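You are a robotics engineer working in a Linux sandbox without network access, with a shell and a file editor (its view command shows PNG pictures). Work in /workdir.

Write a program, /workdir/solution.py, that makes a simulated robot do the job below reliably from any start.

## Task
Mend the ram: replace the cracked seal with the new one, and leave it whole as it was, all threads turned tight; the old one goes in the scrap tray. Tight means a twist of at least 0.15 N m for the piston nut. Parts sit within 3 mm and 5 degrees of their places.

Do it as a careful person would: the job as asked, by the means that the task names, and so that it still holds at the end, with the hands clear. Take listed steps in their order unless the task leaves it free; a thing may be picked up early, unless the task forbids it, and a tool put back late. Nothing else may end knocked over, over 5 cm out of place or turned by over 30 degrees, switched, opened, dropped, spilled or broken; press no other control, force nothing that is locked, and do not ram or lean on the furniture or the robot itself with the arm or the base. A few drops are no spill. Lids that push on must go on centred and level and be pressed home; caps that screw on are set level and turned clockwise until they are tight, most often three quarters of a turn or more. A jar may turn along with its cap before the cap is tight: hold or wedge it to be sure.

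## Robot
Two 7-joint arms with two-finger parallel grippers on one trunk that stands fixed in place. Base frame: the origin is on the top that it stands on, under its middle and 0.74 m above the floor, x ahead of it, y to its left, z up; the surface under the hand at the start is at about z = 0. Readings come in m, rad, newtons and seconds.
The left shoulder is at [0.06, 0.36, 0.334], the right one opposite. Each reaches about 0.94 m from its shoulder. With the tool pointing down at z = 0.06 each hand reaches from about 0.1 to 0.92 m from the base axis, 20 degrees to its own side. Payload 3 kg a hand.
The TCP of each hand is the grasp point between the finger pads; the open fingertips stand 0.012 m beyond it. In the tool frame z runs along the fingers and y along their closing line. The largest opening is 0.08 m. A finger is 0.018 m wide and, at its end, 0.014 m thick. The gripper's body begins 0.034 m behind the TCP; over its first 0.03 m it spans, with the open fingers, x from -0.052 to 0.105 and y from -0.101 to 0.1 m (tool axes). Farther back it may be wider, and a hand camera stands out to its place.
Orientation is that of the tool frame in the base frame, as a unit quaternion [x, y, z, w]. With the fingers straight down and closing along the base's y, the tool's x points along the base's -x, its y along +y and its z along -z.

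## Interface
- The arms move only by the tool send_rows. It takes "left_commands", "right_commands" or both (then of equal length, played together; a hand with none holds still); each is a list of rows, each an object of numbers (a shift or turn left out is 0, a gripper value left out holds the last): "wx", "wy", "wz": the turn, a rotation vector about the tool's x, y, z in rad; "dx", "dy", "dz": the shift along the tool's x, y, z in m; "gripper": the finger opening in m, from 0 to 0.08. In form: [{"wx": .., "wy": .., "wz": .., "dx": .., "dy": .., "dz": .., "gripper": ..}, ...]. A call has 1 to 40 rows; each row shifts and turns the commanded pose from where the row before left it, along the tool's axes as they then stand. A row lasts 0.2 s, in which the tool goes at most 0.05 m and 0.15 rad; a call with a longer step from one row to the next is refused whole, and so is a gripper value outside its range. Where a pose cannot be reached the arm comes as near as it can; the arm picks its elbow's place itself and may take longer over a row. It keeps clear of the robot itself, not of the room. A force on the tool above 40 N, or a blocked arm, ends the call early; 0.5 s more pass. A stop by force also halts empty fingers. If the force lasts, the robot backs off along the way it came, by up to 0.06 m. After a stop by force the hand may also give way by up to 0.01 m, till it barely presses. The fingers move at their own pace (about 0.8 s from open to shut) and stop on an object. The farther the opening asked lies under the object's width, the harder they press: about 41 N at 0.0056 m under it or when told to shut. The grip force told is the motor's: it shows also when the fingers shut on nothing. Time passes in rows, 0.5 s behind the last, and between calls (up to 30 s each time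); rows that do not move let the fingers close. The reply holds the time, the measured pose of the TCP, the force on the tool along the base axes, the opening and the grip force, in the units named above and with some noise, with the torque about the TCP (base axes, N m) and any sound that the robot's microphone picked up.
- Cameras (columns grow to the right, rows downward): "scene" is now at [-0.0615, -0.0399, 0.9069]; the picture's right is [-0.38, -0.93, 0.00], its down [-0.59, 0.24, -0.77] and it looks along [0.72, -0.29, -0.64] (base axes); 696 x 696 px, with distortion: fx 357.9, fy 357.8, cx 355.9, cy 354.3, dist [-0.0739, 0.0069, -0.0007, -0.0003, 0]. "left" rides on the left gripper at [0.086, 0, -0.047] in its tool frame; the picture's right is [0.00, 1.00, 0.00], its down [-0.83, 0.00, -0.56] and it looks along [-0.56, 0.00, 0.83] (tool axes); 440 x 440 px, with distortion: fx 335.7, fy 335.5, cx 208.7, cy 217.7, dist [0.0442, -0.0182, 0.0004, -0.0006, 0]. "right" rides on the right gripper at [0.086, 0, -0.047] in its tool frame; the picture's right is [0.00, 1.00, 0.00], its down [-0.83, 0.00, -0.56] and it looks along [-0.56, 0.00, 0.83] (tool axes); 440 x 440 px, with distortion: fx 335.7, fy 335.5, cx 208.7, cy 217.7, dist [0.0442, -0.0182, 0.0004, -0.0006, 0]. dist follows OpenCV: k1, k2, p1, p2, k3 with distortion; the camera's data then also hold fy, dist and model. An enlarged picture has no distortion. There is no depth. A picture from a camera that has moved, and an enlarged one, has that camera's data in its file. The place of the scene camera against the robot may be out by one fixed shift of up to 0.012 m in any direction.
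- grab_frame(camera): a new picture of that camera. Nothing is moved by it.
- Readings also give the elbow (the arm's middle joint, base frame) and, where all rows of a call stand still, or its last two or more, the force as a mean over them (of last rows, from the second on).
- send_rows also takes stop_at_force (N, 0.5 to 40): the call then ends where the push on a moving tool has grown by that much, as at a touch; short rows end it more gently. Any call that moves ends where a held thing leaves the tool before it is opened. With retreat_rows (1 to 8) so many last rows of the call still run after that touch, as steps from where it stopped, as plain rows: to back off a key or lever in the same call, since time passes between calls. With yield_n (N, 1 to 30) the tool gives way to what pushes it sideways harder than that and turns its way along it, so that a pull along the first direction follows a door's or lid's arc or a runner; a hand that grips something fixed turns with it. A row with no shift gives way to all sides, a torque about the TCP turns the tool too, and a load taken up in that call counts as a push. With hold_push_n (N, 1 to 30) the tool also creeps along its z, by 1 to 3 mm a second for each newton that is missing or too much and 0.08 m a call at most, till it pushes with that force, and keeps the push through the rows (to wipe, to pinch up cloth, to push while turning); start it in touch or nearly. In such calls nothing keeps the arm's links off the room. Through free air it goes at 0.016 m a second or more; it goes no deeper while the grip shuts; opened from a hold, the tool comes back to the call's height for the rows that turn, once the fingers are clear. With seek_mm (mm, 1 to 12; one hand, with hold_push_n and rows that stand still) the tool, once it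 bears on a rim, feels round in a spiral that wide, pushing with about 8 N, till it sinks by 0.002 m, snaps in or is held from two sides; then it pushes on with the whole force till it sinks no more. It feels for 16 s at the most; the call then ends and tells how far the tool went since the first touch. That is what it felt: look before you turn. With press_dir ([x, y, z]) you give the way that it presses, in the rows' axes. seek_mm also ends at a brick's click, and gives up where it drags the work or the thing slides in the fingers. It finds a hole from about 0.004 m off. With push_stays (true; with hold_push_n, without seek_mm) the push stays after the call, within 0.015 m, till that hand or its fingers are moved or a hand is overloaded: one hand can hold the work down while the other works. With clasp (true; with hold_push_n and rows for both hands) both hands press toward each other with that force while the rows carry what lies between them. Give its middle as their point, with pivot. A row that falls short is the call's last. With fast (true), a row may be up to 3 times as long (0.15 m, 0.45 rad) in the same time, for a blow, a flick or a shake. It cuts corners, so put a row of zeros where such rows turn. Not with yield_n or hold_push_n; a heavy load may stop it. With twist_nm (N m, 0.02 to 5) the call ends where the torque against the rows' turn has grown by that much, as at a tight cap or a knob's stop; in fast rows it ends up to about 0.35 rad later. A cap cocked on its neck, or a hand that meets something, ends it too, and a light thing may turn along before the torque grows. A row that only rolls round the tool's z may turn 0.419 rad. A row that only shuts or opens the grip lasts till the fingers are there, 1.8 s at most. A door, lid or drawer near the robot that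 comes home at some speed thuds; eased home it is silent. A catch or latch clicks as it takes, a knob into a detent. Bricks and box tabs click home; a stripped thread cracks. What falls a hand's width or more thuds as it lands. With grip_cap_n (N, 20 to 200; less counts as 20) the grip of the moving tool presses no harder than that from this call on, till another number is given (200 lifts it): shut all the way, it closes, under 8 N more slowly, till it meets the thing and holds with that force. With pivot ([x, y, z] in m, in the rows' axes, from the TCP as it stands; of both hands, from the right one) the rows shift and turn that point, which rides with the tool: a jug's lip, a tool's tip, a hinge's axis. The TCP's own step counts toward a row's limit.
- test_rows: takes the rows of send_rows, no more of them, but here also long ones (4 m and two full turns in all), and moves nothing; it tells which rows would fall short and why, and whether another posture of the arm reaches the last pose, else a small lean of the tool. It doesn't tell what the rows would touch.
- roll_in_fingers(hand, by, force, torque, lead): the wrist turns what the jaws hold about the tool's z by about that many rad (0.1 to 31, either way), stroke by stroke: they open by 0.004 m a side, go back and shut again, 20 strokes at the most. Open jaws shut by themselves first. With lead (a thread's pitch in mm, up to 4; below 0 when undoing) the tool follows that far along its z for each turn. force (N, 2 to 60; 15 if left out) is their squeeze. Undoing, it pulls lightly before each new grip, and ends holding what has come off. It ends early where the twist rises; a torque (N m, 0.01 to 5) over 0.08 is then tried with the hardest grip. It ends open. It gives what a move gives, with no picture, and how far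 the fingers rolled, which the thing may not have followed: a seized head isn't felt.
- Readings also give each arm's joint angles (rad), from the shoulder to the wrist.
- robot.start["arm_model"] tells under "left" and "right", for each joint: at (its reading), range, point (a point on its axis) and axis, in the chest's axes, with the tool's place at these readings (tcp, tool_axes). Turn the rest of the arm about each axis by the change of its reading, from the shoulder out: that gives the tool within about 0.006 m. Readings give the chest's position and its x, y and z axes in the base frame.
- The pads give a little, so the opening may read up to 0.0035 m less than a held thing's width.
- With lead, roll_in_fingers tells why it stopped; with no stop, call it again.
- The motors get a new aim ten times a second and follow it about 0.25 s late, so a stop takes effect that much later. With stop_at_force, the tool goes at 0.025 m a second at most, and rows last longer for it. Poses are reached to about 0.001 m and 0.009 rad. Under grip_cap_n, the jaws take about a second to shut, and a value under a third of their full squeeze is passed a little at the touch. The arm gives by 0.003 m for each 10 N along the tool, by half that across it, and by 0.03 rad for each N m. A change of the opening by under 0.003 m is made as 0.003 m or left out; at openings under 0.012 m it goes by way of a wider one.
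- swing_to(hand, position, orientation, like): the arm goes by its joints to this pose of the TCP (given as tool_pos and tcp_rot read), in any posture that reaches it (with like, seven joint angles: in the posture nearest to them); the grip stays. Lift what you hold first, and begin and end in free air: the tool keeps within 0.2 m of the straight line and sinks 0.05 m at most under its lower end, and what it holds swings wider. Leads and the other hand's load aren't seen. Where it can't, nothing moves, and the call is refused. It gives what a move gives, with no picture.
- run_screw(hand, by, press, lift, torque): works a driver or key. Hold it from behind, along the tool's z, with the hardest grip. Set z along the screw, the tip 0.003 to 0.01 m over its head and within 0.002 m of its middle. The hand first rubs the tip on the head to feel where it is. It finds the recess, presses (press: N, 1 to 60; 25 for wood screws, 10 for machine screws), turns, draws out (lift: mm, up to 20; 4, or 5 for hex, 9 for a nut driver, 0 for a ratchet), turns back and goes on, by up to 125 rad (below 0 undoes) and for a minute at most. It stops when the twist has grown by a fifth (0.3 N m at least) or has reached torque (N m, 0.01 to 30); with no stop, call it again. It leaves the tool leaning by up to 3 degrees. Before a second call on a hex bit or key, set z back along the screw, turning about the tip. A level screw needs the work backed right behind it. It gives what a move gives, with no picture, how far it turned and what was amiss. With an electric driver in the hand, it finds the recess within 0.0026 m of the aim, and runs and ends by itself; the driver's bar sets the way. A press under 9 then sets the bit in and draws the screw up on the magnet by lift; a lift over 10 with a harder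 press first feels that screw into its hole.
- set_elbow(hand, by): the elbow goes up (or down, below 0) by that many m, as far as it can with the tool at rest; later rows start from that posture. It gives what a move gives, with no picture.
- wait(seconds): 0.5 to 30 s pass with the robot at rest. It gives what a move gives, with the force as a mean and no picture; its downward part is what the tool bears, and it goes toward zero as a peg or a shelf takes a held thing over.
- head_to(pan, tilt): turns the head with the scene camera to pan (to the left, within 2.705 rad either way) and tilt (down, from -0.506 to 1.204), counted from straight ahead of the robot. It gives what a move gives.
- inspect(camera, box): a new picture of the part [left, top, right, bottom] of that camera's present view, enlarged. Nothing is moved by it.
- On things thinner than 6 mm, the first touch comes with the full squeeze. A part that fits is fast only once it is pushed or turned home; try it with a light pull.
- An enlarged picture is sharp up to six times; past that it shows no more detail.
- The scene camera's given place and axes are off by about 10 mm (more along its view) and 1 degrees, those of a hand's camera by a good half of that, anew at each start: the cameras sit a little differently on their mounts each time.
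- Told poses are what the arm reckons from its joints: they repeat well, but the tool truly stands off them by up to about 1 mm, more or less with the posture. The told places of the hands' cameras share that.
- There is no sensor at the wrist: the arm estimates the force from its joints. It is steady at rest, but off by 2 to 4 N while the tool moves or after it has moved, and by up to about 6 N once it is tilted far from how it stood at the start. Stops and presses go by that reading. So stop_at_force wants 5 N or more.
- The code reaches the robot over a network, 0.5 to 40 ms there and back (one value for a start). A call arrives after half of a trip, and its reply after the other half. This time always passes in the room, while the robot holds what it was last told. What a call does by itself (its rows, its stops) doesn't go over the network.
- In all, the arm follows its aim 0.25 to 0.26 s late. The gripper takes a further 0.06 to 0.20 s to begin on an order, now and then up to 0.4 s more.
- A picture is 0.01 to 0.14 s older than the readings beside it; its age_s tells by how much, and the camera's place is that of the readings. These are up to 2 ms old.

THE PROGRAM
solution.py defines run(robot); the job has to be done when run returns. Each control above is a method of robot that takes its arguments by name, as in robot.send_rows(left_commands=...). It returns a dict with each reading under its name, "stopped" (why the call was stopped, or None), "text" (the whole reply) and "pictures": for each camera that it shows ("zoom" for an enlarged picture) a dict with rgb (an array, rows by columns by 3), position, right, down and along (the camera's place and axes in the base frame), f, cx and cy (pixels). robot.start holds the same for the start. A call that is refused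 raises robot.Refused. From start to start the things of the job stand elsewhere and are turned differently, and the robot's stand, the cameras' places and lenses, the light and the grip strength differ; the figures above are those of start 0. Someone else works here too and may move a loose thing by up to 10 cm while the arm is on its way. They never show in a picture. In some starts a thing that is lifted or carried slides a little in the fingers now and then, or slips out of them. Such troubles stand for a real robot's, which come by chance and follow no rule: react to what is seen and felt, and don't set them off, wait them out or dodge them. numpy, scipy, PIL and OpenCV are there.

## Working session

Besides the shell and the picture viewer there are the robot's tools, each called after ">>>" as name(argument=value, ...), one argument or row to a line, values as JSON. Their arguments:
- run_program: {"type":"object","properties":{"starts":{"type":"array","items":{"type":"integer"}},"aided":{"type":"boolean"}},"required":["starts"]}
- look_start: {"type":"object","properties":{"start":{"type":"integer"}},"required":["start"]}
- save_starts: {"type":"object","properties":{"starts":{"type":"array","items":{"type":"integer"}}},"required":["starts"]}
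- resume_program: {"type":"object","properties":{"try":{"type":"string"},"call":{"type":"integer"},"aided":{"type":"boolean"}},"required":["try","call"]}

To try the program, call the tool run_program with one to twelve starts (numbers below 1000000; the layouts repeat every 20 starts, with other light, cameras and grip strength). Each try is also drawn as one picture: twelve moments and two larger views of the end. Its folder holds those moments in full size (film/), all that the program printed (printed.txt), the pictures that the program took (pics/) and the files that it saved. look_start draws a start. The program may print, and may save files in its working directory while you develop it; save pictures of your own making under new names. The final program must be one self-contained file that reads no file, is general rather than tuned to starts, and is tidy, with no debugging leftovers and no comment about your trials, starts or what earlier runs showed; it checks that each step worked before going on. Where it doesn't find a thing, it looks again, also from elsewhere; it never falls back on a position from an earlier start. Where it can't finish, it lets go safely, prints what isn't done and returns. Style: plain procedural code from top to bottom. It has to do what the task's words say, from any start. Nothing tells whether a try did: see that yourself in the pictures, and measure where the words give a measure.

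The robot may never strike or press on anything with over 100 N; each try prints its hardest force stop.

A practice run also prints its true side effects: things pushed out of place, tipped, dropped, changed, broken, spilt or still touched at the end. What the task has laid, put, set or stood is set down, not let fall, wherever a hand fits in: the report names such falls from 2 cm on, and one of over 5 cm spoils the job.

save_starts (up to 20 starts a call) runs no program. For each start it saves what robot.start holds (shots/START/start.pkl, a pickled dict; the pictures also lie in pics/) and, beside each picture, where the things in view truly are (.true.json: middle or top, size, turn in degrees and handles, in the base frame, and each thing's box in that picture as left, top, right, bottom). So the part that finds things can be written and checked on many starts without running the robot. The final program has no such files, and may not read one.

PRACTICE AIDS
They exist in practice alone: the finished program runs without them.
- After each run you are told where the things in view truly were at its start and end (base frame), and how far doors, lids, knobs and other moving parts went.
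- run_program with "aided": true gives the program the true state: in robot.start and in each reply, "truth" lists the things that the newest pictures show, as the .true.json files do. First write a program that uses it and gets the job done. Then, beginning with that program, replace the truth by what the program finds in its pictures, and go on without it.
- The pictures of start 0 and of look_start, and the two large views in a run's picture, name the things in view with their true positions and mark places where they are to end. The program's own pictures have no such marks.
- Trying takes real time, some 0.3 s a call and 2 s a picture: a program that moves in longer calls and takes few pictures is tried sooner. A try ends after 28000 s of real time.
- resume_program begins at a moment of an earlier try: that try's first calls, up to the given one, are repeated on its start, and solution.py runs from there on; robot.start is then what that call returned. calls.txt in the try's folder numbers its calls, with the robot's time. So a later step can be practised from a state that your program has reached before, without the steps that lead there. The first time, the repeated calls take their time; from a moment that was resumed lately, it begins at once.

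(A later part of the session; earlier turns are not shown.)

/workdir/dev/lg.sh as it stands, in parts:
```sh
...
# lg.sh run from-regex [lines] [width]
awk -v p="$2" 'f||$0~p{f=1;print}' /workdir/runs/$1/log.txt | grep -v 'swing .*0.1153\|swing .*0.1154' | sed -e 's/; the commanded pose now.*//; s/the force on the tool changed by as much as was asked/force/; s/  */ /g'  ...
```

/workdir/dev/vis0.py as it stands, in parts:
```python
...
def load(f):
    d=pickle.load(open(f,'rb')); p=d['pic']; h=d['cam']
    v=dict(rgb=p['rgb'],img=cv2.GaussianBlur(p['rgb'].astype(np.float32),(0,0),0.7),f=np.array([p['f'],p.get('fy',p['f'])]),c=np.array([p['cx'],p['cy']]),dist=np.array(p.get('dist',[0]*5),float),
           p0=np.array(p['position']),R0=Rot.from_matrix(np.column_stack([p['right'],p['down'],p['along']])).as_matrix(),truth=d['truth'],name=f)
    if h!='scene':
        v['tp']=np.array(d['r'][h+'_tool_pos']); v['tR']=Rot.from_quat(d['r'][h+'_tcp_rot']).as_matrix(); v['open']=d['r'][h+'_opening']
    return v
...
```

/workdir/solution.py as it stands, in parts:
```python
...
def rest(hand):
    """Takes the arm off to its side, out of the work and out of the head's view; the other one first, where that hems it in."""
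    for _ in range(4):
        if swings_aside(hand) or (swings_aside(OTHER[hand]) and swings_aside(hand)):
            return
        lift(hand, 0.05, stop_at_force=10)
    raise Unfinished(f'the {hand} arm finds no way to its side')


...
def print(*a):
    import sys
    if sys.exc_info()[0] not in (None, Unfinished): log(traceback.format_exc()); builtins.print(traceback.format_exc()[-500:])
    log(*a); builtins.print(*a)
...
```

```bash
cd /workdir && for r in 330004 120504 467887; do echo "== $r"; awk '/put_on new seal/{f=1} f{print} /put_on ->/{if(f) exit}' runs/036_start$r/log.txt | sed -e 's/  */ /g; s/\[ /[/g; s/the force on the tool changed by as much as was asked/force/; s/ body TRUE.*|/ |/; s/array//g; s/ T \[[^]]*\]//; s/stop_at_force/saf/' | cut -c1-230; done
cat > /tmp/probe.py <<'E'
import numpy as np
from scipy.spatial.transform import Rotation
def show(tag, r):
    t={x['name']:x for x in r.get('truth',[])}
    print(tag, r['left_tool_pos'], r['left_contact_force'], r['left_opening'], r['left_grasp_force'], [(n,t[n]['centre'],t[n].get('tilt')) for n in ('new seal','piston body') if n in t], r.get('stopped'))
def run(robot):
    show('start', robot.start)
    print(robot.start['text'][:900])
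    robot.grab_frame(camera='left')
    show('now', robot.wait(seconds=0.5))
E
cp /tmp/probe.py solution.py
```

```text
== 330004
[715.6] put_on new seal @339
[719.5] W #341 16 {} p [0.2771 -0.2202 0.199 ] held (([0.2743, -0.2185, 0.187 ]), ([-0.1, -0.2])) F [-0.2, -3.0, -0.9] op 0.0499 28.1 seal TRUE [0.276, -0.219, 0.187] y-138.0 t0 | None
[719.5] first_reached (<left c0.5 az150 l48 [0.2775 -0.2198 0.099 ]> <left c0.5 az165 l48 [0.2778 -0.219 0.099 ]> ..17) -> <left c0.5 az150 l48 [0.2775 -0.2198 0.099 ]> 5s
[719.5] find_held #49 new seal ([0.2743 -0.2185 0.187 ] tilt0) -> (0.7932 ([0.2743 -0.2185 0.187 ] tilt0)) TRUE [0.276, -0.219, 0.187] y-138.0 t0 
[719.5] hub [0.2746 -0.2186 0. ] rod [0.2746 -0.2187 0. ] ram [0.2747 -0.2181 0. ] TRUE [0.276, -0.219, 0.083] y-45.0 t0
[723.0] W #344 7 {'saf': 12} p [0.2776 -0.2206 0.1427] held (([0.2748, -0.219 , 0.1307]), ([0. , 0.2])) F [0.5, -2.2, -0.6] op 0.0499 28.3 seal TRUE [0.276, -0.22, 0.13] y-138.0 t0 | None
[723.9] W #345 2 {} p [0.2774 -0.2204 0.1438] held (([0.2746, -0.2188, 0.1318]), ([0. , 0.2])) F [0.6, -2.7, -1.2] op 0.0499 28.4 seal TRUE [0.276, -0.22, 0.132] y-138.0 t0 | None
[723.9] find_held #50 new seal ([0.2746 -0.2188 0.1318] tilt0) -> (0.8397 ([0.2748 -0.2191 0.131 ] tilt0)) TRUE [0.276, -0.22, 0.132] y-138.0 t0 
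[723.9] hub [0.2746 -0.2186 0. ] rod [0.2745 -0.2187 0. ] ram [0.2747 -0.2181 0. ] TRUE [0.276, -0.219, 0.083] y-45.0 t0
[725.3] W #347 2 {'saf': 12} p [0.2776 -0.2198 0.1442] held (([0.275 , -0.2184, 0.1314]), ([-0.1, -0.2])) F [-0.2, -3.6, -1.2] op 0.0499 27.8 seal TRUE [0.276, -0.219, 0.132] y-138.0 t0 | None
[725.3] line_up left new seal -> True TRUE [0.276, -0.219, 0.132] y-138.0 t0 p[0.2776 -0.2198 0.1442] op0.0499 F[-0.2, -3.6, -1.2] 8s
[731.4] W #348 28 {'saf': 40} p [0.2797 -0.2224 0.1034] held (([0.2771, -0.221 , 0.0906]), ([0. , -0.1])) F [-1.5, 5.3, 30.9] op 0.0498 27.2 seal TRUE [0.276, -0.22, 0.104] y-132.0 t11 | None
[732.3] W #349 2 {} p [0.2797 -0.2213 0.1034] held (([0.2771, -0.2199, 0.0906]), ([-0.2, -0.1])) F [2.5, -6.3, -1.2] op 0.0498 27.6 seal TRUE [0.276, -0.219, 0.104] y-132.0 t10 | None
[732.3] bear_down left 0.0444 30 -> 0.0036 TRUE [0.276, -0.219, 0.104] y-132.0 t10 p[0.2797 -0.2213 0.1034] op0.0498 F[2.5, -6.3, -1.2] 13s
[732.3] thread_on left new seal 0.0870 -> True TRUE [0.276, -0.219, 0.104] y-132.0 t10 p[0.2797 -0.2213 0.1034] op0.0498 F[2.5, -6.3, -1.2] 13s
[733.9] W #350 1 {} p [0.2797 -0.2213 0.1033] held (([0.2771, -0.2199, 0.0905]), ([-0.3, -0.2])) F [0.4, -2.4, -0.5] op 0.0658 0.1 seal TRUE [0.276, -0.219, 0.104] y-132.0 t10 | None
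[735.0] W #351 3 {} p [0.2786 -0.22 0.1157] held None F [0.2, -2.2, -1.4] op 0.0658 0.1 seal TRUE [0.276, -0.219, 0.104] y-132.0 t10 | None
[735.9] W #352 2 {} p [0.2799 -0.2215 0.1155] held None F [0.0, -2.3, -1.1] op 0.0658 0.2 seal TRUE [0.276, -0.219, 0.104] y-132.0 t10 | None
[737.5] W #353 1 {} p [0.2799 -0.2215 0.1156] held None F [0.0, -2.4, -1.0] op 0.0497 27.9 seal TRUE [0.276, -0.219, 0.104] y-132.0 t10 | None
[740.0] W #354 10 {'saf': 40} p [0.2815 -0.223 0.1109] held None F [-2.6, 6.3, 30.6] op 0.0497 27.8 seal TRUE [0.276, -0.22, 0.104] y-132.0 t10 | None
[741.0] W #355 2 {} p [0.2809 -0.2221 0.111 ] held None F [1.4, -4.2, -1.5] op 0.0497 28.2 seal TRUE [0.276, -0.219, 0.104] y-132.0 t10 | None
[741.0] bear_down left 0.0089 30 -> 0.0042 p[0.2809 -0.2221 0.111 ] op0.0497 F[1.4, -4.2, -1.5] 8s
[743.1] W #356 8 {} p [0.2797 -0.221 0.2047] held None F [2.3, -3.4, -5.6] op 0.0497 28.4 seal TRUE [0.275, -0.218, 0.197] y-132.0 t9 | None
[743.1] press_on left new seal 30 -> 0.0042 TRUE [0.275, -0.218, 0.197] y-132.0 t9 p[0.2797 -0.221 0.2047] op0.0497 F[2.3, -3.4, -5.6] 19s
[743.1] put_on -> False TRUE [0.275, -0.218, 0.197] y-132.0 t9 48s
== 120504
[711.2] put_on new seal @338
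[714.7] W #340 14 {} p [0.2775 -0.2188 0.1979] held (([0.2745, -0.2188, 0.186 ]), ([0.2, -0.2])) F [-1.9, 2.3, 1.2] op 0.0494 39.6 seal TRUE [0.275, -0.219, 0.186] y-102.0 t0 | None
[714.7] first_reached (<left c0.3 az179 l48 [0.2775 -0.2182 0.0989]> <left c0.4 az164 l48 [0.2774 -0.219 0.0989]> ..17) -> <left c0.3 az179 l48 [0.2775 -0.2182 0.0989]> 4s
[714.7] find_held #49 new seal ([0.2745 -0.2188 0.186 ] tilt0) -> (0.8213 ([0.2741 -0.2185 0.1872] tilt0)) TRUE [0.275, -0.219, 0.186] y-102.0 t0 
[714.7] hub [0.2749 -0.2191 0. ] rod [0.2749 -0.219 0. ] ram [0.2746 -0.2183 0. ] TRUE [0.276, -0.219, 0.083] y-45.0 t0
[718.1] W #343 7 {'saf': 12} p [0.2783 -0.2187 0.1419] held (([0.2749, -0.2185, 0.1312]), ([-0.3, 0.4])) F [-1.2, -0.3, 0.5] op 0.0494 39.9 seal TRUE [0.276, -0.219, 0.13] y-102.0 t0 | None
[719.0] W #344 2 {} p [0.2782 -0.22 0.1419] held (([0.2748, -0.2198, 0.1312]), ([-0.3, 0.4])) F [-1.0, -0.1, 0.4] op 0.0494 39.4 seal TRUE [0.276, -0.22, 0.13] y-102.0 t0 | None
[720.0] W #345 2 {} p [0.2784 -0.2188 0.1419] held (([0.275 , -0.2186, 0.1312]), ([-0.3, 0.4])) F [-1.4, 0.1, 0.6] op 0.0494 39.2 seal TRUE [0.276, -0.219, 0.13] y-102.0 t0 | None
[720.0] find_held #50 new seal ([0.275 -0.2186 0.1312] tilt0) -> (0.8032 ([0.2748 -0.2186 0.1318] tilt1)) TRUE [0.276, -0.219, 0.13] y-102.0 t0 
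[720.0] hub [0.275 -0.2191 0. ] rod [0.275 -0.219 0. ] ram [0.2746 -0.2183 0. ] TRUE [0.276, -0.219, 0.083] y-45.0 t0
[721.4] W #347 2 {'saf': 12} p [0.2784 -0.2197 0.1422] held (([0.2747, -0.2194, 0.1321]), ([0.1, -0.2])) F [-1.5, 0.9, 0.5] op 0.0494 40.2 seal TRUE [0.276, -0.22, 0.13] y-102.0 t0 | None
[722.3] W #348 2 {} p [0.2785 -0.2196 0.1409] held (([0.2748, -0.2193, 0.1308]), ([0.1, -0.2])) F [-1.6, 0.7, 0.7] op 0.0494 39.8 seal TRUE [0.276, -0.22, 0.129] y-102.0 t0 | None
[723.2] W #349 2 {} p [0.2783 -0.2196 0.1416] held (([0.2746, -0.2193, 0.1315]), ([0.1, -0.2])) F [-1.4, 0.8, 0.8] op 0.0494 39.6 seal TRUE [0.276, -0.22, 0.13] y-102.0 t0 | None
[723.2] line_up left new seal -> True TRUE [0.276, -0.22, 0.13] y-102.0 t0 p[0.2783 -0.2196 0.1416] op0.0494 F[-1.4, 0.8, 0.8] 12s
[729.4] W #350 28 {'saf': 40} p [0.2791 -0.2198 0.0983] held (([0.2754, -0.2195, 0.0883]), ([0.4, -0.3])) F [-7.3, 11.4, 28.5] op 0.0494 39.9 seal TRUE [0.276, -0.22, 0.087] y-102.0 t0 | None
[730.3] W #351 2 {} p [0.2791 -0.2197 0.0983] held (([0.2754, -0.2194, 0.0882]), ([0.2, -0.3])) F [-1.4, 0.2, 1.6] op 0.0494 39.4 seal TRUE [0.276, -0.22, 0.087] y-102.0 t0 | None
[730.3] bear_down left 0.0445 30 -> 0.0012 TRUE [0.276, -0.22, 0.087] y-102.0 t0 p[0.2791 -0.2197 0.0983] op0.0494 F[-1.4, 0.2, 1.6] 17s
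[730.3] thread_on left new seal 0.0870 -> True TRUE [0.276, -0.22, 0.087] y-102.0 t0 p[0.2791 -0.2197 0.0983] op0.0494 F[-1.4, 0.2, 1.6] 17s
[731.2] W #352 1 {} p [0.2791 -0.2196 0.0983] held (([0.2754, -0.2193, 0.0882]), ([0.2, -0.3])) F [-0.7, 0.0, 0.7] op 0.0655 0.0 seal TRUE [0.276, -0.22, 0.087] y-102.0 t0 | None
[732.3] W #353 3 {} p [0.2792 -0.2199 0.1155] held None F [-0.9, 0.1, -1.6] op 0.0655 0.0 seal TRUE [0.276, -0.22, 0.087] y-102.0 t0 | None
[733.2] W #354 1 {} p [0.2791 -0.2199 0.1154] held None F [-0.9, 0.1, -1.8] op 0.0413 0.1 seal TRUE [0.276, -0.22, 0.087] y-102.0 t0 | None
[735.7] W #355 10 {'saf': 40} p [0.2814 -0.2214 0.1062] held None F [-1.8, -0.2, 17.1] op 0.0413 0.1 seal TRUE [0.276, -0.22, 0.087] y-102.0 t0 | None
[736.6] W #356 2 {} p [0.2796 -0.2194 0.1065] held None F [-1.6, -0.3, 0.5] op 0.0413 0.0 seal TRUE [0.276, -0.22, 0.087] y-102.0 t0 | None
[736.6] bear_down left 0.0087 30 -> -0.0005 p[0.2796 -0.2194 0.1065] op0.0413 F[-1.6, -0.3, 0.5] 11s
[738.8] W #357 8 {} p [0.2791 -0.2199 0.2061] held None F [-1.9, 0.4, 0.0] op 0.0413 0.0 seal TRUE [0.276, -0.22, 0.087] y-102.0 t0 | None
[738.8] press_on left new seal 30 -> -0.0005 TRUE [0.276, -0.22, 0.087] y-102.0 t0 p[0.2791 -0.2199 0.2061] op0.0413 F[-1.9, 0.4, 0.0] 15s
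[738.8] put_on -> True TRUE [0.276, -0.22, 0.087] y-102.0 t0 50s
== 467887
[678.7] put_on new seal @332
[682.0] W #334 13 {} p [0.193 -0.1516 0.1976] held (([0.1899, -0.1517, 0.1857]), ([0. , 0.3])) F [-0.1, -2.6, 1.1] op 0.0499 35.3 seal TRUE [0.19, -0.151, 0.185] y-133.0 t0 | None
[682.0] first_reached (<left c0.3 az180 l48 [0.1932 -0.152 0.099 ]> <left c0.3 az-165 l48 [0.1931 -0.1513 0.099 ]> ..13) -> <left c0.3 az180 l48 [0.1932 -0.152 0.099 ]> 4s
[682.0] find_held #62 new seal ([0.1899 -0.1517 0.1857] tilt0) -> (0.7310 ([0.191 -0.1528 0.1852] tilt0)) TRUE [0.19, -0.151, 0.185] y-133.0 t0 
[682.0] hub [0.1898 -0.1521 0. ] rod [0.1903 -0.152 0. ] ram [0.1902 -0.1521 0. ] TRUE [0.19, -0.15, 0.083] y-90.0 t0
[685.4] W #337 7 {'saf': 12} p [0.1919 -0.151 0.145 ] held (([0.1899, -0.1521, 0.1325]), ([-0.2, -0.2])) F [-1.0, -2.3, 1.2] op 0.0499 35.2 seal TRUE [0.189, -0.15, 0.133] y-133.0 t0 | None
[686.3] W #338 2 {} p [0.1918 -0.1511 0.1434] held (([0.1898, -0.1522, 0.1309]), ([-0.2, -0.2])) F [-0.6, -1.9, 1.2] op 0.0499 34.5 seal TRUE [0.189, -0.15, 0.131] y-133.0 t0 | None
[687.2] W #339 2 {} p [0.1917 -0.1512 0.1445] held (([0.1897, -0.1523, 0.132 ]), ([-0.2, -0.2])) F [-0.8, -1.8, 0.3] op 0.0499 34.9 seal TRUE [0.189, -0.15, 0.132] y-133.0 t0 | None
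[688.2] W #340 2 {} p [0.1917 -0.151 0.1435] held (([0.1897, -0.1521, 0.131 ]), ([-0.2, -0.2])) F [-0.8, -1.6, 0.7] op 0.0499 34.4 seal TRUE [0.189, -0.15, 0.131] y-133.0 t0 | None
[688.2] find_held #63 new seal ([0.1897 -0.1521 0.131 ] tilt0) -> (0.7270 ([0.1893 -0.1523 0.1317] tilt0)) TRUE [0.189, -0.15, 0.131] y-133.0 t0 
[688.2] hub [0.1899 -0.1521 0. ] rod [0.1903 -0.152 0. ] ram [0.1902 -0.1521 0. ] TRUE [0.19, -0.15, 0.083] y-90.0 t0
[689.6] W #342 2 {'saf': 12} p [0.1929 -0.1512 0.1431] held (([0.1903, -0.1526, 0.1314]), ([0.5, 0.1])) F [-1.6, -1.4, 0.3] op 0.0499 34.9 seal TRUE [0.19, -0.151, 0.131] y-133.0 t0 | None
[690.6] W #343 2 {} p [0.1923 -0.1503 0.1433] held (([0.1897, -0.1517, 0.1316]), ([0.5, 0.1])) F [-1.3, -1.9, -0.1] op 0.0499 34.7 seal TRUE [0.189, -0.15, 0.131] y-133.0 t0 | None
[690.6] line_up left new seal -> True TRUE [0.189, -0.15, 0.131] y-133.0 t0 p[0.1923 -0.1503 0.1433] op0.0499 F[-1.3, -1.9, -0.1] 12s
[696.7] W #344 28 {'saf': 40} p [0.1932 -0.1516 0.0991] held (([0.1907, -0.153 , 0.0874]), ([0.3, 0.1])) F [-3.3, 7.8, 29.5] op 0.0499 35.1 seal TRUE [0.19, -0.151, 0.087] y-133.0 t0 | None
[697.6] W #345 2 {} p [0.1932 -0.1515 0.0992] held (([0.1907, -0.1529, 0.0875]), ([0.1, 0.1])) F [0.3, -0.3, 2.2] op 0.0499 35.2 seal TRUE [0.19, -0.151, 0.087] y-133.0 t0 | None
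[697.6] bear_down left 0.0446 30 -> 0.0004 TRUE [0.19, -0.151, 0.087] y-133.0 t0 p[0.1932 -0.1515 0.0992] op0.0499 F[0.3, -0.3, 2.2] 17s
[697.6] thread_on left new seal 0.0870 -> True TRUE [0.19, -0.151, 0.087] y-133.0 t0 p[0.1932 -0.1515 0.0992] op0.0499 F[0.3, -0.3, 2.2] 17s
[698.8] W #346 1 {} p [0.1932 -0.1515 0.0992] held (([0.1907, -0.1529, 0.0875]), ([0.1, 0.1])) F [0.8, -0.9, 1.4] op 0.065 0.0 seal TRUE [0.19, -0.151, 0.087] y-133.0 t0 | None
[699.9] W #347 3 {} p [0.1931 -0.151 0.1159] held None F [0.0, -1.5, -1.8] op 0.065 0.0 seal TRUE [0.19, -0.151, 0.087] y-133.0 t0 | None
[700.8] W #348 2 {} p [0.1931 -0.151 0.1158] held None F [0.0, -1.5, -1.8] op 0.065 0.0 seal TRUE [0.19, -0.151, 0.087] y-133.0 t0 | None
[701.7] W #349 1 {} p [0.1931 -0.151 0.1158] held None F [0.1, -1.6, -1.8] op 0.041 0.1 seal TRUE [0.19, -0.151, 0.087] y-133.0 t0 | None
[702.6] W #350 2 {} p [0.1928 -0.1522 0.1157] held None F [0.2, -0.8, -1.5] op 0.041 0.1 seal TRUE [0.19, -0.151, 0.087] y-133.0 t0 | None
[703.6] W #351 2 {} p [0.1932 -0.1512 0.1158] held None F [0.2, -1.9, -0.9] op 0.041 0.0 seal TRUE [0.19, -0.151, 0.087] y-133.0 t0 | None
[706.3] W #352 11 {'saf': 40} p [0.1961 -0.1535 0.1061] held None F [-0.3, -0.7, 25.9] op 0.041 0.3 seal TRUE [0.19, -0.151, 0.087] y-133.0 t0 | None
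[707.2] W #353 2 {} p [0.1945 -0.152 0.1064] held None F [0.7, -1.7, 3.9] op 0.041 0.0 seal TRUE [0.19, -0.151, 0.087] y-133.0 t0 | None
[707.2] bear_down left 0.0091 30 -> -0.0006 p[0.1945 -0.152 0.1064] op0.041 F[0.7, -1.7, 3.9] 11s
[709.4] W #354 8 {} p [0.193 -0.1504 0.2051] held None F [-0.2, -0.9, 0.0] op 0.041 0.1 seal TRUE [0.19, -0.151, 0.087] y-133.0 t0 | None
[709.4] press_on left new seal 30 -> -0.0006 TRUE [0.19, -0.151, 0.087] y-133.0 t0 p[0.193 -0.1504 0.2051] op0.041 F[-0.2, -0.9, 0.0] 17s
[709.4] put_on -> True TRUE [0.19, -0.151, 0.087] y-133.0 t0 53s
```

>>> resume_program(
  try="035_start120504",
  call=374,
  aided=true,
)

```text
start 120504: the program ran to its end; ended at 736 s after 2 calls; force stops 0; side effects: ram seal is still touched; picture: runs/037_start120504/film.png
truly, at the start (base frame, m): piston body middle [0.276, -0.219, 0.083], turned -45.0 degrees; guide ring middle [0.276, -0.219, 0.072], turned -45.0 degrees; new seal middle [0.054, -0.139, 0.016], turned -122.0 degrees; backing ring middle [0.276, -0.219, 0.095], turned -45.0 degrees; guide ring middle [0.276, -0.219, 0.102], turned -45.0 degrees; piston plate middle [0.276, -0.219, 0.112], turned -45.0 degrees; buffer ring middle [0.276, -0.219, 0.121], turned -45.0 degrees; cushion sleeve middle [0.276, -0.219, 0.135], turned -45.0 degrees; thick washer middle [0.276, -0.219, 0.148], turned -45.0 degrees; piston nut middle [0.276, -0.219, 0.157], turned -45.0 degrees; cracked seal middle [0.276, -0.219, 0.087], turned -45.0 degrees; ram scrap top [0.392, -0.535, 0.004], turned -48.0 degrees; leaflet middle [0.428, -0.026, 0.133], turned -58.0 degrees; scrap tray middle [0.392, -0.535, 0.016], turned -48.0 degrees
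truly, at the end (base frame, m): piston body middle [0.276, -0.219, 0.083], turned -44.0 degrees; guide ring middle [0.276, -0.219, 0.072], turned -44.0 degrees; backing ring middle [0.276, -0.219, 0.079], turned -44.0 degrees; new seal middle [0.278, -0.221, 0.106], turned -131.0 degrees; backing ring middle [0.351, 0.25, 0.003], turned 45.0 degrees; guide ring middle [0.252, 0.25, 0.004], turned 15.0 degrees; piston plate middle [0.125, 0.2, 0.005], turned -166.0 degrees; buffer ring middle [0.126, 0.025, 0.005], turned 15.0 degrees; thick washer middle [0.451, -0.424, 0.003], turned 60.0 degrees; cracked seal middle [0.388, -0.542, 0.009], turned 20.0 degrees; ram scrap top [0.392, -0.535, 0.004], turned -48.0 degrees; seal block middle [0.095, -0.155, 0.008], turned -21.0 degrees; leaflet middle [0.428, -0.026, 0.133], turned -58.0 degrees; scrap tray middle [0.392, -0.535, 0.016], turned -48.0 degrees
start [0.2826, -0.2234, 0.1012] [-1.1, 2.5, 28.0] 0.0497 39.9 [('new seal', [0.278, -0.221, 0.106], 26), ('piston body', [0.276, -0.219, 0.083], 0)] None
time: 735.2
left_tool_pos: [0.2826, -0.2234, 0.1012]
left_tcp_rot: [0.241, 0.883, 0.106, -0.388]
left_contact_force: [-1.1, 2.5, 28.0]
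left_wrist_torque: [0.28, -0.25, -0.34]
left_opening: 0.0497
left_grasp_force: 39.9
left_joint angles: [0.775, 1.086, 0.496, 1.108, 0.03, 1.71, 0.644]
left_elbow: [0.2569, 0.113, 0.4171]
right_tool_pos: [0.115, -0.8476, 0.4073]
right_tcp_rot: [0.619, 0.784, 0.043, -0.029]
right_contact_force: [-0.4, -0.1, -0.8]
right_wrist_torque: [-0.14, -0.09, 0.1]
right_opening: 0.0595
right_grasp_force: 0.0
right_joint angles: [0.003, -0.611, -1.199, 2.0, -0.51, 1.503, 0.305]
right_elbow: [-0.0961, -0.4379, 0.6098]
left joints allow a turn about the tool's z of: [4.712, -1.571]
chest position: [-0.0001, 0.0003, 0.334]
chest axes: [[1.0, 0.0, 0.0003], [0.0, 1.0, -0.0002], [-0.0003, 0.0002, 1.0]]
head pan, tilt: [-0.298, 1.051]
now [0.2826, -0.2234, 0.1012] [-0.7, 2.3, 27.8] 0.0497 39.9 [('new seal', [0.278, -0.221, 0.106], 26), ('piston body', [0.276, -0.219, 0.083], 0)] None
```

```bash
cd /workdir && cat > /tmp/probe.py <<'E'
import numpy as np
from scipy.spatial.transform import Rotation
np.set_printoptions(precision=4, suppress=True)
S={}
def pose(): r=S['r']; return np.array(r['left_tool_pos']), Rotation.from_quat(r['left_tcp_rot']).as_matrix()
def go(p, step=0.005, **k):
    a,R=pose(); d=(p-a)@R; n=int(np.linalg.norm(d)/step)+1
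    S['r']=S['robot'].send_rows(left_commands=[dict(dx=d[0]/n,dy=d[1]/n,dz=d[2]/n)]*n+[{}], **k)
def seal():
    t={x['name']:x for x in S['r'].get('truth',[])}.get('new seal'); return t and (t['centre'],t.get('tilt'))
def run(robot):
    S.update(robot=robot, r=robot.start); robot.grab_frame(camera='left')
    S['r']=robot.wait(seconds=0.5)
    p0,R=pose(); ahead=R[:,2]*(1,1,0); ahead/=np.linalg.norm(ahead); side=np.cross([0,0,1],ahead)
    print('p0',p0,'ahead',ahead,seal())
    f=open('profile.txt','w')
    for a,s in [(1,0),(0,0),(-1,0),(2,0),(3,0),(1,1),(1,-1),(1,2),(1,-2),(0,1),(0,-1),(0.5,0),(1.5,0)]:
        p=p0+0.001*(a*ahead+s*side)-[0,0,0.014]
        go(p); go(p)
        F0=np.array(S['r']['left_contact_force']); d0=(pose()[0]-p0)*1000
        print('--',a,s,'start',round(d0@ahead,2),round(d0@side,2),seal(),file=f)
        top=pose()[0]
        for k in range(16):
            a_,R_=pose(); d=np.array([0,0,-0.002])@R_
            S['r']=robot.send_rows(left_commands=[dict(dx=d[0],dy=d[1],dz=d[2]),{}])
            d1=(pose()[0]-p0)*1000; F=np.array(S['r']['left_contact_force'])-F0
            print('   ',np.round([d1@ahead,d1@side,d1[2]],2),np.round([F@ahead,F@side,F[2]],1),seal(),file=f)
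            if F[2]>7: break
        print(a,s,'start',round(d0@ahead,2),round(d0@side,2),'end',np.round([d1@ahead,d1@side,d1[2]],2),np.round([F@ahead,F@side,F[2]],1),seal())
        for _ in range(2):
            a_,R_=pose(); d=np.array([0,0,top[2]-a_[2]])@R_
            S['r']=robot.send_rows(left_commands=[dict(dx=d[0]/8,dy=d[1]/8,dz=d[2]/8)]*8+[{}])
E
cp /tmp/probe.py solution.py
```

```text
(no output)
```

>>> resume_program(
  try="035_start120504",
  call=373,
  aided=true,
)

```text
start 120504: the program ran to its end; ended at 886 s after 131 calls; force stops 0; side effects: ram seal is still touched; picture: runs/038_start120504/film.png
truly, at the start (base frame, m): piston body middle [0.276, -0.219, 0.083], turned -45.0 degrees; guide ring middle [0.276, -0.219, 0.072], turned -45.0 degrees; new seal middle [0.054, -0.139, 0.016], turned -122.0 degrees; backing ring middle [0.276, -0.219, 0.095], turned -45.0 degrees; guide ring middle [0.276, -0.219, 0.102], turned -45.0 degrees; piston plate middle [0.276, -0.219, 0.112], turned -45.0 degrees; buffer ring middle [0.276, -0.219, 0.121], turned -45.0 degrees; cushion sleeve middle [0.276, -0.219, 0.135], turned -45.0 degrees; thick washer middle [0.276, -0.219, 0.148], turned -45.0 degrees; piston nut middle [0.276, -0.219, 0.157], turned -45.0 degrees; cracked seal middle [0.276, -0.219, 0.087], turned -45.0 degrees; ram scrap top [0.392, -0.535, 0.004], turned -48.0 degrees; leaflet middle [0.428, -0.026, 0.133], turned -58.0 degrees; scrap tray middle [0.392, -0.535, 0.016], turned -48.0 degrees
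truly, at the end (base frame, m): piston body middle [0.275, -0.219, 0.092], turned -42.0 degrees; guide ring middle [0.276, -0.219, 0.081], turned -42.0 degrees; backing ring middle [0.275, -0.219, 0.088], turned -43.0 degrees; new seal middle [0.275, -0.22, 0.117], turned -132.0 degrees; backing ring middle [0.351, 0.25, 0.003], turned 45.0 degrees; guide ring middle [0.252, 0.25, 0.004], turned 15.0 degrees; piston plate middle [0.125, 0.2, 0.005], turned -166.0 degrees; buffer ring middle [0.126, 0.025, 0.005], turned 15.0 degrees; thick washer middle [0.451, -0.424, 0.003], turned 60.0 degrees; cracked seal middle [0.388, -0.542, 0.009], turned 20.0 degrees; ram scrap top [0.392, -0.535, 0.004], turned -48.0 degrees; seal block middle [0.095, -0.155, 0.008], turned -21.0 degrees; leaflet middle [0.428, -0.026, 0.133], turned -58.0 degrees; scrap tray middle [0.392, -0.535, 0.016], turned -48.0 degrees
p0 [ 0.2779 -0.2214  0.1422] ahead [-0.8645  0.5026 -0.    ] ([0.276, -0.22, 0.13], 0)
1 0 start 0.73 -0.27 end [  0.7  -0.4 -20.2] [ 2.6 -2.2 11.5] ([0.276, -0.22, 0.11], 0)
0 0 start -0.14 0.84 end [ -0.24   1.02 -18.6 ] [ 2.2 -2.   8.8] ([0.276, -0.221, 0.112], 0)
-1 0 start -0.96 0.25 end [ -1.12  -0.07 -20.5 ] [ 2.3 -2.4  9.5] ([0.277, -0.221, 0.11], 3)
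2 0 start 2.49 0.29 end [  1.09  -0.29 -24.1 ] [ 0.6 -2.   7.1] ([0.275, -0.219, 0.106], 0)
3 0 start 2.1 -0.63 end [  1.76  -0.25 -23.9 ] [ 2.1  0.1 10.1] ([0.275, -0.219, 0.107], 0)
1 1 start 1.43 0.13 end [  1.     0.47 -23.6 ] [-0.4  0.1 10.3] ([0.275, -0.22, 0.107], 1)
1 -1 start 1.25 0.03 end [  1.07   0.16 -23.7 ] [ 2.1 -3.5  9.5] ([0.275, -0.22, 0.107], 0)
1 2 start 1.05 0.38 end [  1.04   0.6  -22.7 ] [0.6 0.5 8.8] ([0.275, -0.22, 0.108], 1)
1 -2 start 1.5 -1.79 end [  0.75  -1.3  -23.4 ] [0.3 1.  7.7] ([0.276, -0.219, 0.107], 0)
0 1 start 0.19 -0.12 end [  0.35   0.2  -22.6 ] [ 3.2 -1.1  8.8] ([0.276, -0.22, 0.108], 0)
0 -1 start 0.45 0.03 end [  0.24  -0.21 -22.6 ] [ 1.7 -2.3  8.2] ([0.276, -0.22, 0.108], 0)
0.5 0 start 0.14 -0.04 end [  0.09   0.05 -22.4 ] [ 1.7 -2.7 11. ] ([0.276, -0.22, 0.108], 0)
1.5 0 start 1.07 0.16 end [  1.03   0.02 -22.6 ] [ 1.7 -1.5  9.7] ([0.275, -0.22, 0.108], 0)
```

```bash
cd /workdir && head -50 runs/038_start120504/profile.txt; python - <<'E'
import json,glob
for f in sorted(glob.glob('shots/0/pics/*.true.json')+glob.glob('shots/0/*.true.json'))[:3]:
    for t in json.load(open(f)):
        if isinstance(t,dict) and t.get('name') in ('new seal','piston body','cracked seal','backing ring'): print(f[-24:],t)
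E
```

```text
-- 1 0 start 0.73 -0.27 ([0.276, -0.22, 0.117], 0)
    [  0.7  -0.4 -16.3] [-0.4  0.   0.3] ([0.276, -0.22, 0.114], 0)
    [  0.77  -0.13 -18.5 ] [-0.4 -0.   0.4] ([0.276, -0.22, 0.112], 0)
    [  0.7  -0.4 -20. ] [ 0.6 -0.2  2.1] ([0.276, -0.22, 0.11], 0)
    [  0.7  -0.4 -20.1] [ 1.2 -0.9  6. ] ([0.276, -0.22, 0.11], 0)
    [  0.7  -0.4 -20.2] [ 2.6 -2.2 11.5] ([0.276, -0.22, 0.11], 0)
-- 0 0 start -0.14 0.84 ([0.276, -0.221, 0.116], 0)
    [  0.08   0.86 -15.8 ] [-0.1 -0.3  0.3] ([0.276, -0.221, 0.114], 0)
    [  0.03   0.94 -17.9 ] [ 0.3 -0.7  0.5] ([0.276, -0.221, 0.112], 0)
    [ -0.14   0.84 -18.5 ] [ 0.7 -1.   4.2] ([0.276, -0.221, 0.112], 0)
    [ -0.24   1.02 -18.6 ] [ 2.2 -2.   8.8] ([0.276, -0.221, 0.112], 0)
-- -1 0 start -0.96 0.25 ([0.277, -0.221, 0.116], 0)
    [ -0.68  -0.63 -16.2 ] [ 0.8  0.5 -0.1] ([0.277, -0.22, 0.114], 0)
    [ -0.71  -0.76 -18.2 ] [0.2 0.2 0.2] ([0.277, -0.22, 0.112], 0)
    [ -0.61  -0.35 -19.2 ] [ 1.  -0.6  1.5] ([0.277, -0.22, 0.111], 0)
    [ -0.84  -0.14 -19.9 ] [ 2.2 -1.5  5.8] ([0.277, -0.221, 0.111], 2)
    [ -1.12  -0.07 -20.5 ] [ 2.3 -2.4  9.5] ([0.277, -0.221, 0.11], 3)
-- 2 0 start 2.49 0.29 ([0.274, -0.219, 0.116], 3)
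    [  2.48   0.51 -16.9 ] [ 0.6 -0.3  0.5] ([0.274, -0.219, 0.114], 3)
    [  2.12   0.54 -18.  ] [-0.4 -0.9  2.7] ([0.274, -0.22, 0.112], 3)
    [  1.67   0.51 -18.2 ] [ 1.  -1.7  6.3] ([0.274, -0.22, 0.112], 3)
    [  1.17  -0.02 -22.1 ] [ 0.  -1.5  3.4] ([0.275, -0.22, 0.109], 0)
    [  1.13  -0.15 -22.5 ] [-0.2 -1.7  6.2] ([0.275, -0.219, 0.108], 0)
    [  1.09  -0.29 -24.1 ] [ 0.6 -2.   7.1] ([0.275, -0.219, 0.106], 0)
-- 3 0 start 2.1 -0.63 ([0.275, -0.219, 0.116], 0)
    [  2.05  -0.54 -14.4 ] [ 1.4 -1.4  4.4] ([0.275, -0.219, 0.116], 0)
    [  2.2  -0.8 -16. ] [0.7 0.3 5.8] ([0.275, -0.219, 0.114], 0)
    [  1.96  -0.59 -17.9 ] [ 1.5 -1.1  6. ] ([0.275, -0.219, 0.113], 0)
    [  2.17  -0.94 -19.6 ] [1.2 0.6 6.4] ([0.275, -0.219, 0.111], 0)
    [  2.03  -0.9  -21.8 ] [0.6 1.2 5.8] ([0.275, -0.219, 0.109], 0)
    [  1.76  -0.25 -23.9 ] [ 1.2 -0.2  6. ] ([0.275, -0.219, 0.107], 1)
    [  1.76  -0.25 -23.9 ] [ 2.1  0.1 10.1] ([0.275, -0.219, 0.107], 0)
-- 1 1 start 1.43 0.13 ([0.275, -0.22, 0.117], 1)
    [  0.91   0.42 -15.1 ] [ 0.7 -0.2  2.5] ([0.275, -0.22, 0.115], 1)
    [  1.29   0.17 -16.3 ] [-1.   1.4  2.2] ([0.275, -0.22, 0.114], 1)
    [  1.41   0.36 -18.8 ] [-1.9  1.5  1.9] ([0.275, -0.22, 0.112], 1)
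    [  1.14   0.43 -21.3 ] [-1.4 -0.2  2.8] ([0.275, -0.22, 0.109], 1)
    [  1.2    0.12 -22.3 ] [-2.   1.4  3.1] ([0.275, -0.22, 0.108], 1)
    [  1.05   0.38 -23.4 ] [-1.3  0.8  6.3] ([0.275, -0.22, 0.107], 1)
    [  1.     0.47 -23.6 ] [-0.4  0.1 10.3] ([0.275, -0.22, 0.107], 1)
-- 1 -1 start 1.25 0.03 ([0.275, -0.22, 0.117], 0)
    [  1.15   0.21 -14.9 ] [ 1.  -2.4  0.8] ([0.275, -0.22, 0.116], 0)
    [  1.32   0.31 -16.9 ] [ 0.2 -0.3  1.6] ([0.275, -0.22, 0.114], 0)
    [  1.2    0.12 -19.  ] [ 0.9 -2.9  2.1] ([0.275, -0.22, 0.111], 0)
    [  1.3   -0.05 -20.9 ] [ 0.7 -1.2  1.5] ([0.275, -0.22, 0.109], 0)
    [  1.44  -0.09 -22.8 ] [ 0.5 -1.9  1.3] ([0.275, -0.22, 0.108], 0)
    [  1.39  -0.   -23.1 ] [ 2.2 -5.1  6.4] ([0.275, -0.22, 0.108], 0)
    [  1.07   0.16 -23.7 ] [ 2.1 -3.5  9.5] ([0.275, -0.22, 0.107], 0)
-- 1 2 start 1.05 0.38 ([0.275, -0.22, 0.117], 1)
    [  0.91   0.42 -16.  ] [-1.6  2.7 -0.6] ([0.275, -0.22, 0.114], 1)
```

```bash
cd /workdir && python - <<'E'
s=open('/tmp/probe.py').read()
head=s[:s.index("    f=open('profile.txt'")]
open('/tmp/head.py','w').write(head)
open('solution.py','w').write(head+'''    f=open('map.txt','w')
    def down(d, n=1, **k):
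        v=np.array([0,0,-d/n])@pose()[1]
        S['r']=robot.send_rows(left_commands=[dict(dx=v[0],dy=v[1],dz=v[2])]*n+[{}], **k)
    rng=np.random.default_rng(0)
    for a,s in [(a,s) for a in (-1,0,1,2,3) for s in (-2,-1,0,1,2)]+list(rng.uniform((-0.5,-1.3),(2.3,1.3),(25,2))):
        p=p0+0.001*(a*ahead+s*side)-[0,0,0.0155]
        go(p)
        F0=np.array(S['r']['left_contact_force']); d0=(pose()[0]-p0)*1000
        for k in range(8):
            down(0.0015)
            d1=(pose()[0]-p0)*1000; F=np.array(S['r']['left_contact_force'])-F0
            if F[2]>3 or d1[2]<-21.5: break
        t={x['name']:x for x in S['r']['truth']}['piston body']['centre']
        print(np.round([d0@ahead,d0@side],2),np.round([d1@ahead,d1@side,d1[2]],2),np.round([F@ahead,F@side,F[2]],1),seal(),t,file=f)
        down(-(k+1)*0.0015-0.001,3)
        if {x['name']:x for x in S['r']['truth']}['piston body']['centre'][2]>0.0845: print('stuck',file=f); break
''')
E
```

```text
(no output)
```

>>> resume_program(
  try="035_start120504",
  call=373,
  aided=true,
)

```text
start 120504: the program ran to its end; ended at 791 s after 63 calls; force stops 0; side effects: ram seal is still touched; picture: runs/039_start120504/film.png
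truly, at the start (base frame, m): piston body middle [0.276, -0.219, 0.083], turned -45.0 degrees; guide ring middle [0.276, -0.219, 0.072], turned -45.0 degrees; new seal middle [0.054, -0.139, 0.016], turned -122.0 degrees; backing ring middle [0.276, -0.219, 0.095], turned -45.0 degrees; guide ring middle [0.276, -0.219, 0.102], turned -45.0 degrees; piston plate middle [0.276, -0.219, 0.112], turned -45.0 degrees; buffer ring middle [0.276, -0.219, 0.121], turned -45.0 degrees; cushion sleeve middle [0.276, -0.219, 0.135], turned -45.0 degrees; thick washer middle [0.276, -0.219, 0.148], turned -45.0 degrees; piston nut middle [0.276, -0.219, 0.157], turned -45.0 degrees; cracked seal middle [0.276, -0.219, 0.087], turned -45.0 degrees; ram scrap top [0.392, -0.535, 0.004], turned -48.0 degrees; leaflet middle [0.428, -0.026, 0.133], turned -58.0 degrees; scrap tray middle [0.392, -0.535, 0.016], turned -48.0 degrees
truly, at the end (base frame, m): piston body middle [0.276, -0.219, 0.089], turned -45.0 degrees; guide ring middle [0.276, -0.219, 0.078], turned -45.0 degrees; backing ring middle [0.276, -0.219, 0.085], turned -45.0 degrees; new seal middle [0.276, -0.218, 0.114], turned -132.0 degrees; backing ring middle [0.351, 0.25, 0.003], turned 45.0 degrees; guide ring middle [0.252, 0.25, 0.004], turned 15.0 degrees; piston plate middle [0.125, 0.2, 0.005], turned -166.0 degrees; buffer ring middle [0.126, 0.025, 0.005], turned 15.0 degrees; thick washer middle [0.451, -0.424, 0.003], turned 60.0 degrees; cracked seal middle [0.388, -0.542, 0.009], turned 20.0 degrees; ram scrap top [0.392, -0.535, 0.004], turned -48.0 degrees; seal block middle [0.095, -0.155, 0.008], turned -21.0 degrees; leaflet middle [0.428, -0.026, 0.133], turned -58.0 degrees; scrap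 tray middle [0.392, -0.535, 0.016], turned -48.0 degrees
p0 [ 0.2779 -0.2214  0.1422] ahead [-0.8645  0.5026 -0.    ] ([0.276, -0.22, 0.13], 0)
```

```bash
cd /workdir && cat runs/039_start120504/map.txt
```

```text
[-1.26 -2.81] [ -1.58  -2.65 -18.6 ] [ 0.6 -1.4  3.2] ([0.279, -0.219, 0.112], 0) [0.276, -0.219, 0.083]
[-0.94 -1.36] [ -0.87  -1.09 -19.6 ] [ 1.6 -1.3  6.6] ([0.277, -0.22, 0.111], 0) [0.276, -0.219, 0.083]
[-1.06  0.43] [ -1.23   0.33 -18.6 ] [0.2 0.1 3.2] ([0.277, -0.221, 0.112], 0) [0.276, -0.219, 0.083]
[-0.37  0.83] [ -0.68   0.76 -18.7 ] [ 0.8 -0.7  3.3] ([0.276, -0.221, 0.112], 0) [0.276, -0.219, 0.083]
[-1.6   1.96] [ -1.86   1.81 -18.9 ] [ 0.6 -0.3  3.3] ([0.277, -0.223, 0.112], 0) [0.276, -0.219, 0.083]
[ 0.25 -1.82] [  0.42  -1.72 -20.  ] [ 0.3 -0.7  3.8] ([0.277, -0.219, 0.11], 0) [0.276, -0.219, 0.083]
[ 0.45 -0.78] [  0.09  -0.76 -20.  ] [ 0.4 -0.8  4. ] ([0.276, -0.22, 0.11], 0) [0.276, -0.219, 0.083]
[-0.84 -0.95] [ -0.58  -0.8  -19.4 ] [ 1.7 -0.5  6.3] ([0.277, -0.22, 0.111], 0) [0.276, -0.219, 0.083]
[0.13 0.77] [  0.02   1.17 -18.7 ] [ 0.5 -0.2  4. ] ([0.276, -0.221, 0.112], 0) [0.276, -0.219, 0.083]
[-0.23  2.18] [ -0.14   2.23 -18.6 ] [ 1.4 -0.4  5. ] ([0.275, -0.222, 0.112], 0) [0.276, -0.219, 0.083]
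[ 1.47 -1.92] [  0.73  -1.66 -22.2 ] [ 0.3 -0.2  4.4] ([0.276, -0.218, 0.108], 0) [0.276, -0.219, 0.083]
stuck
```

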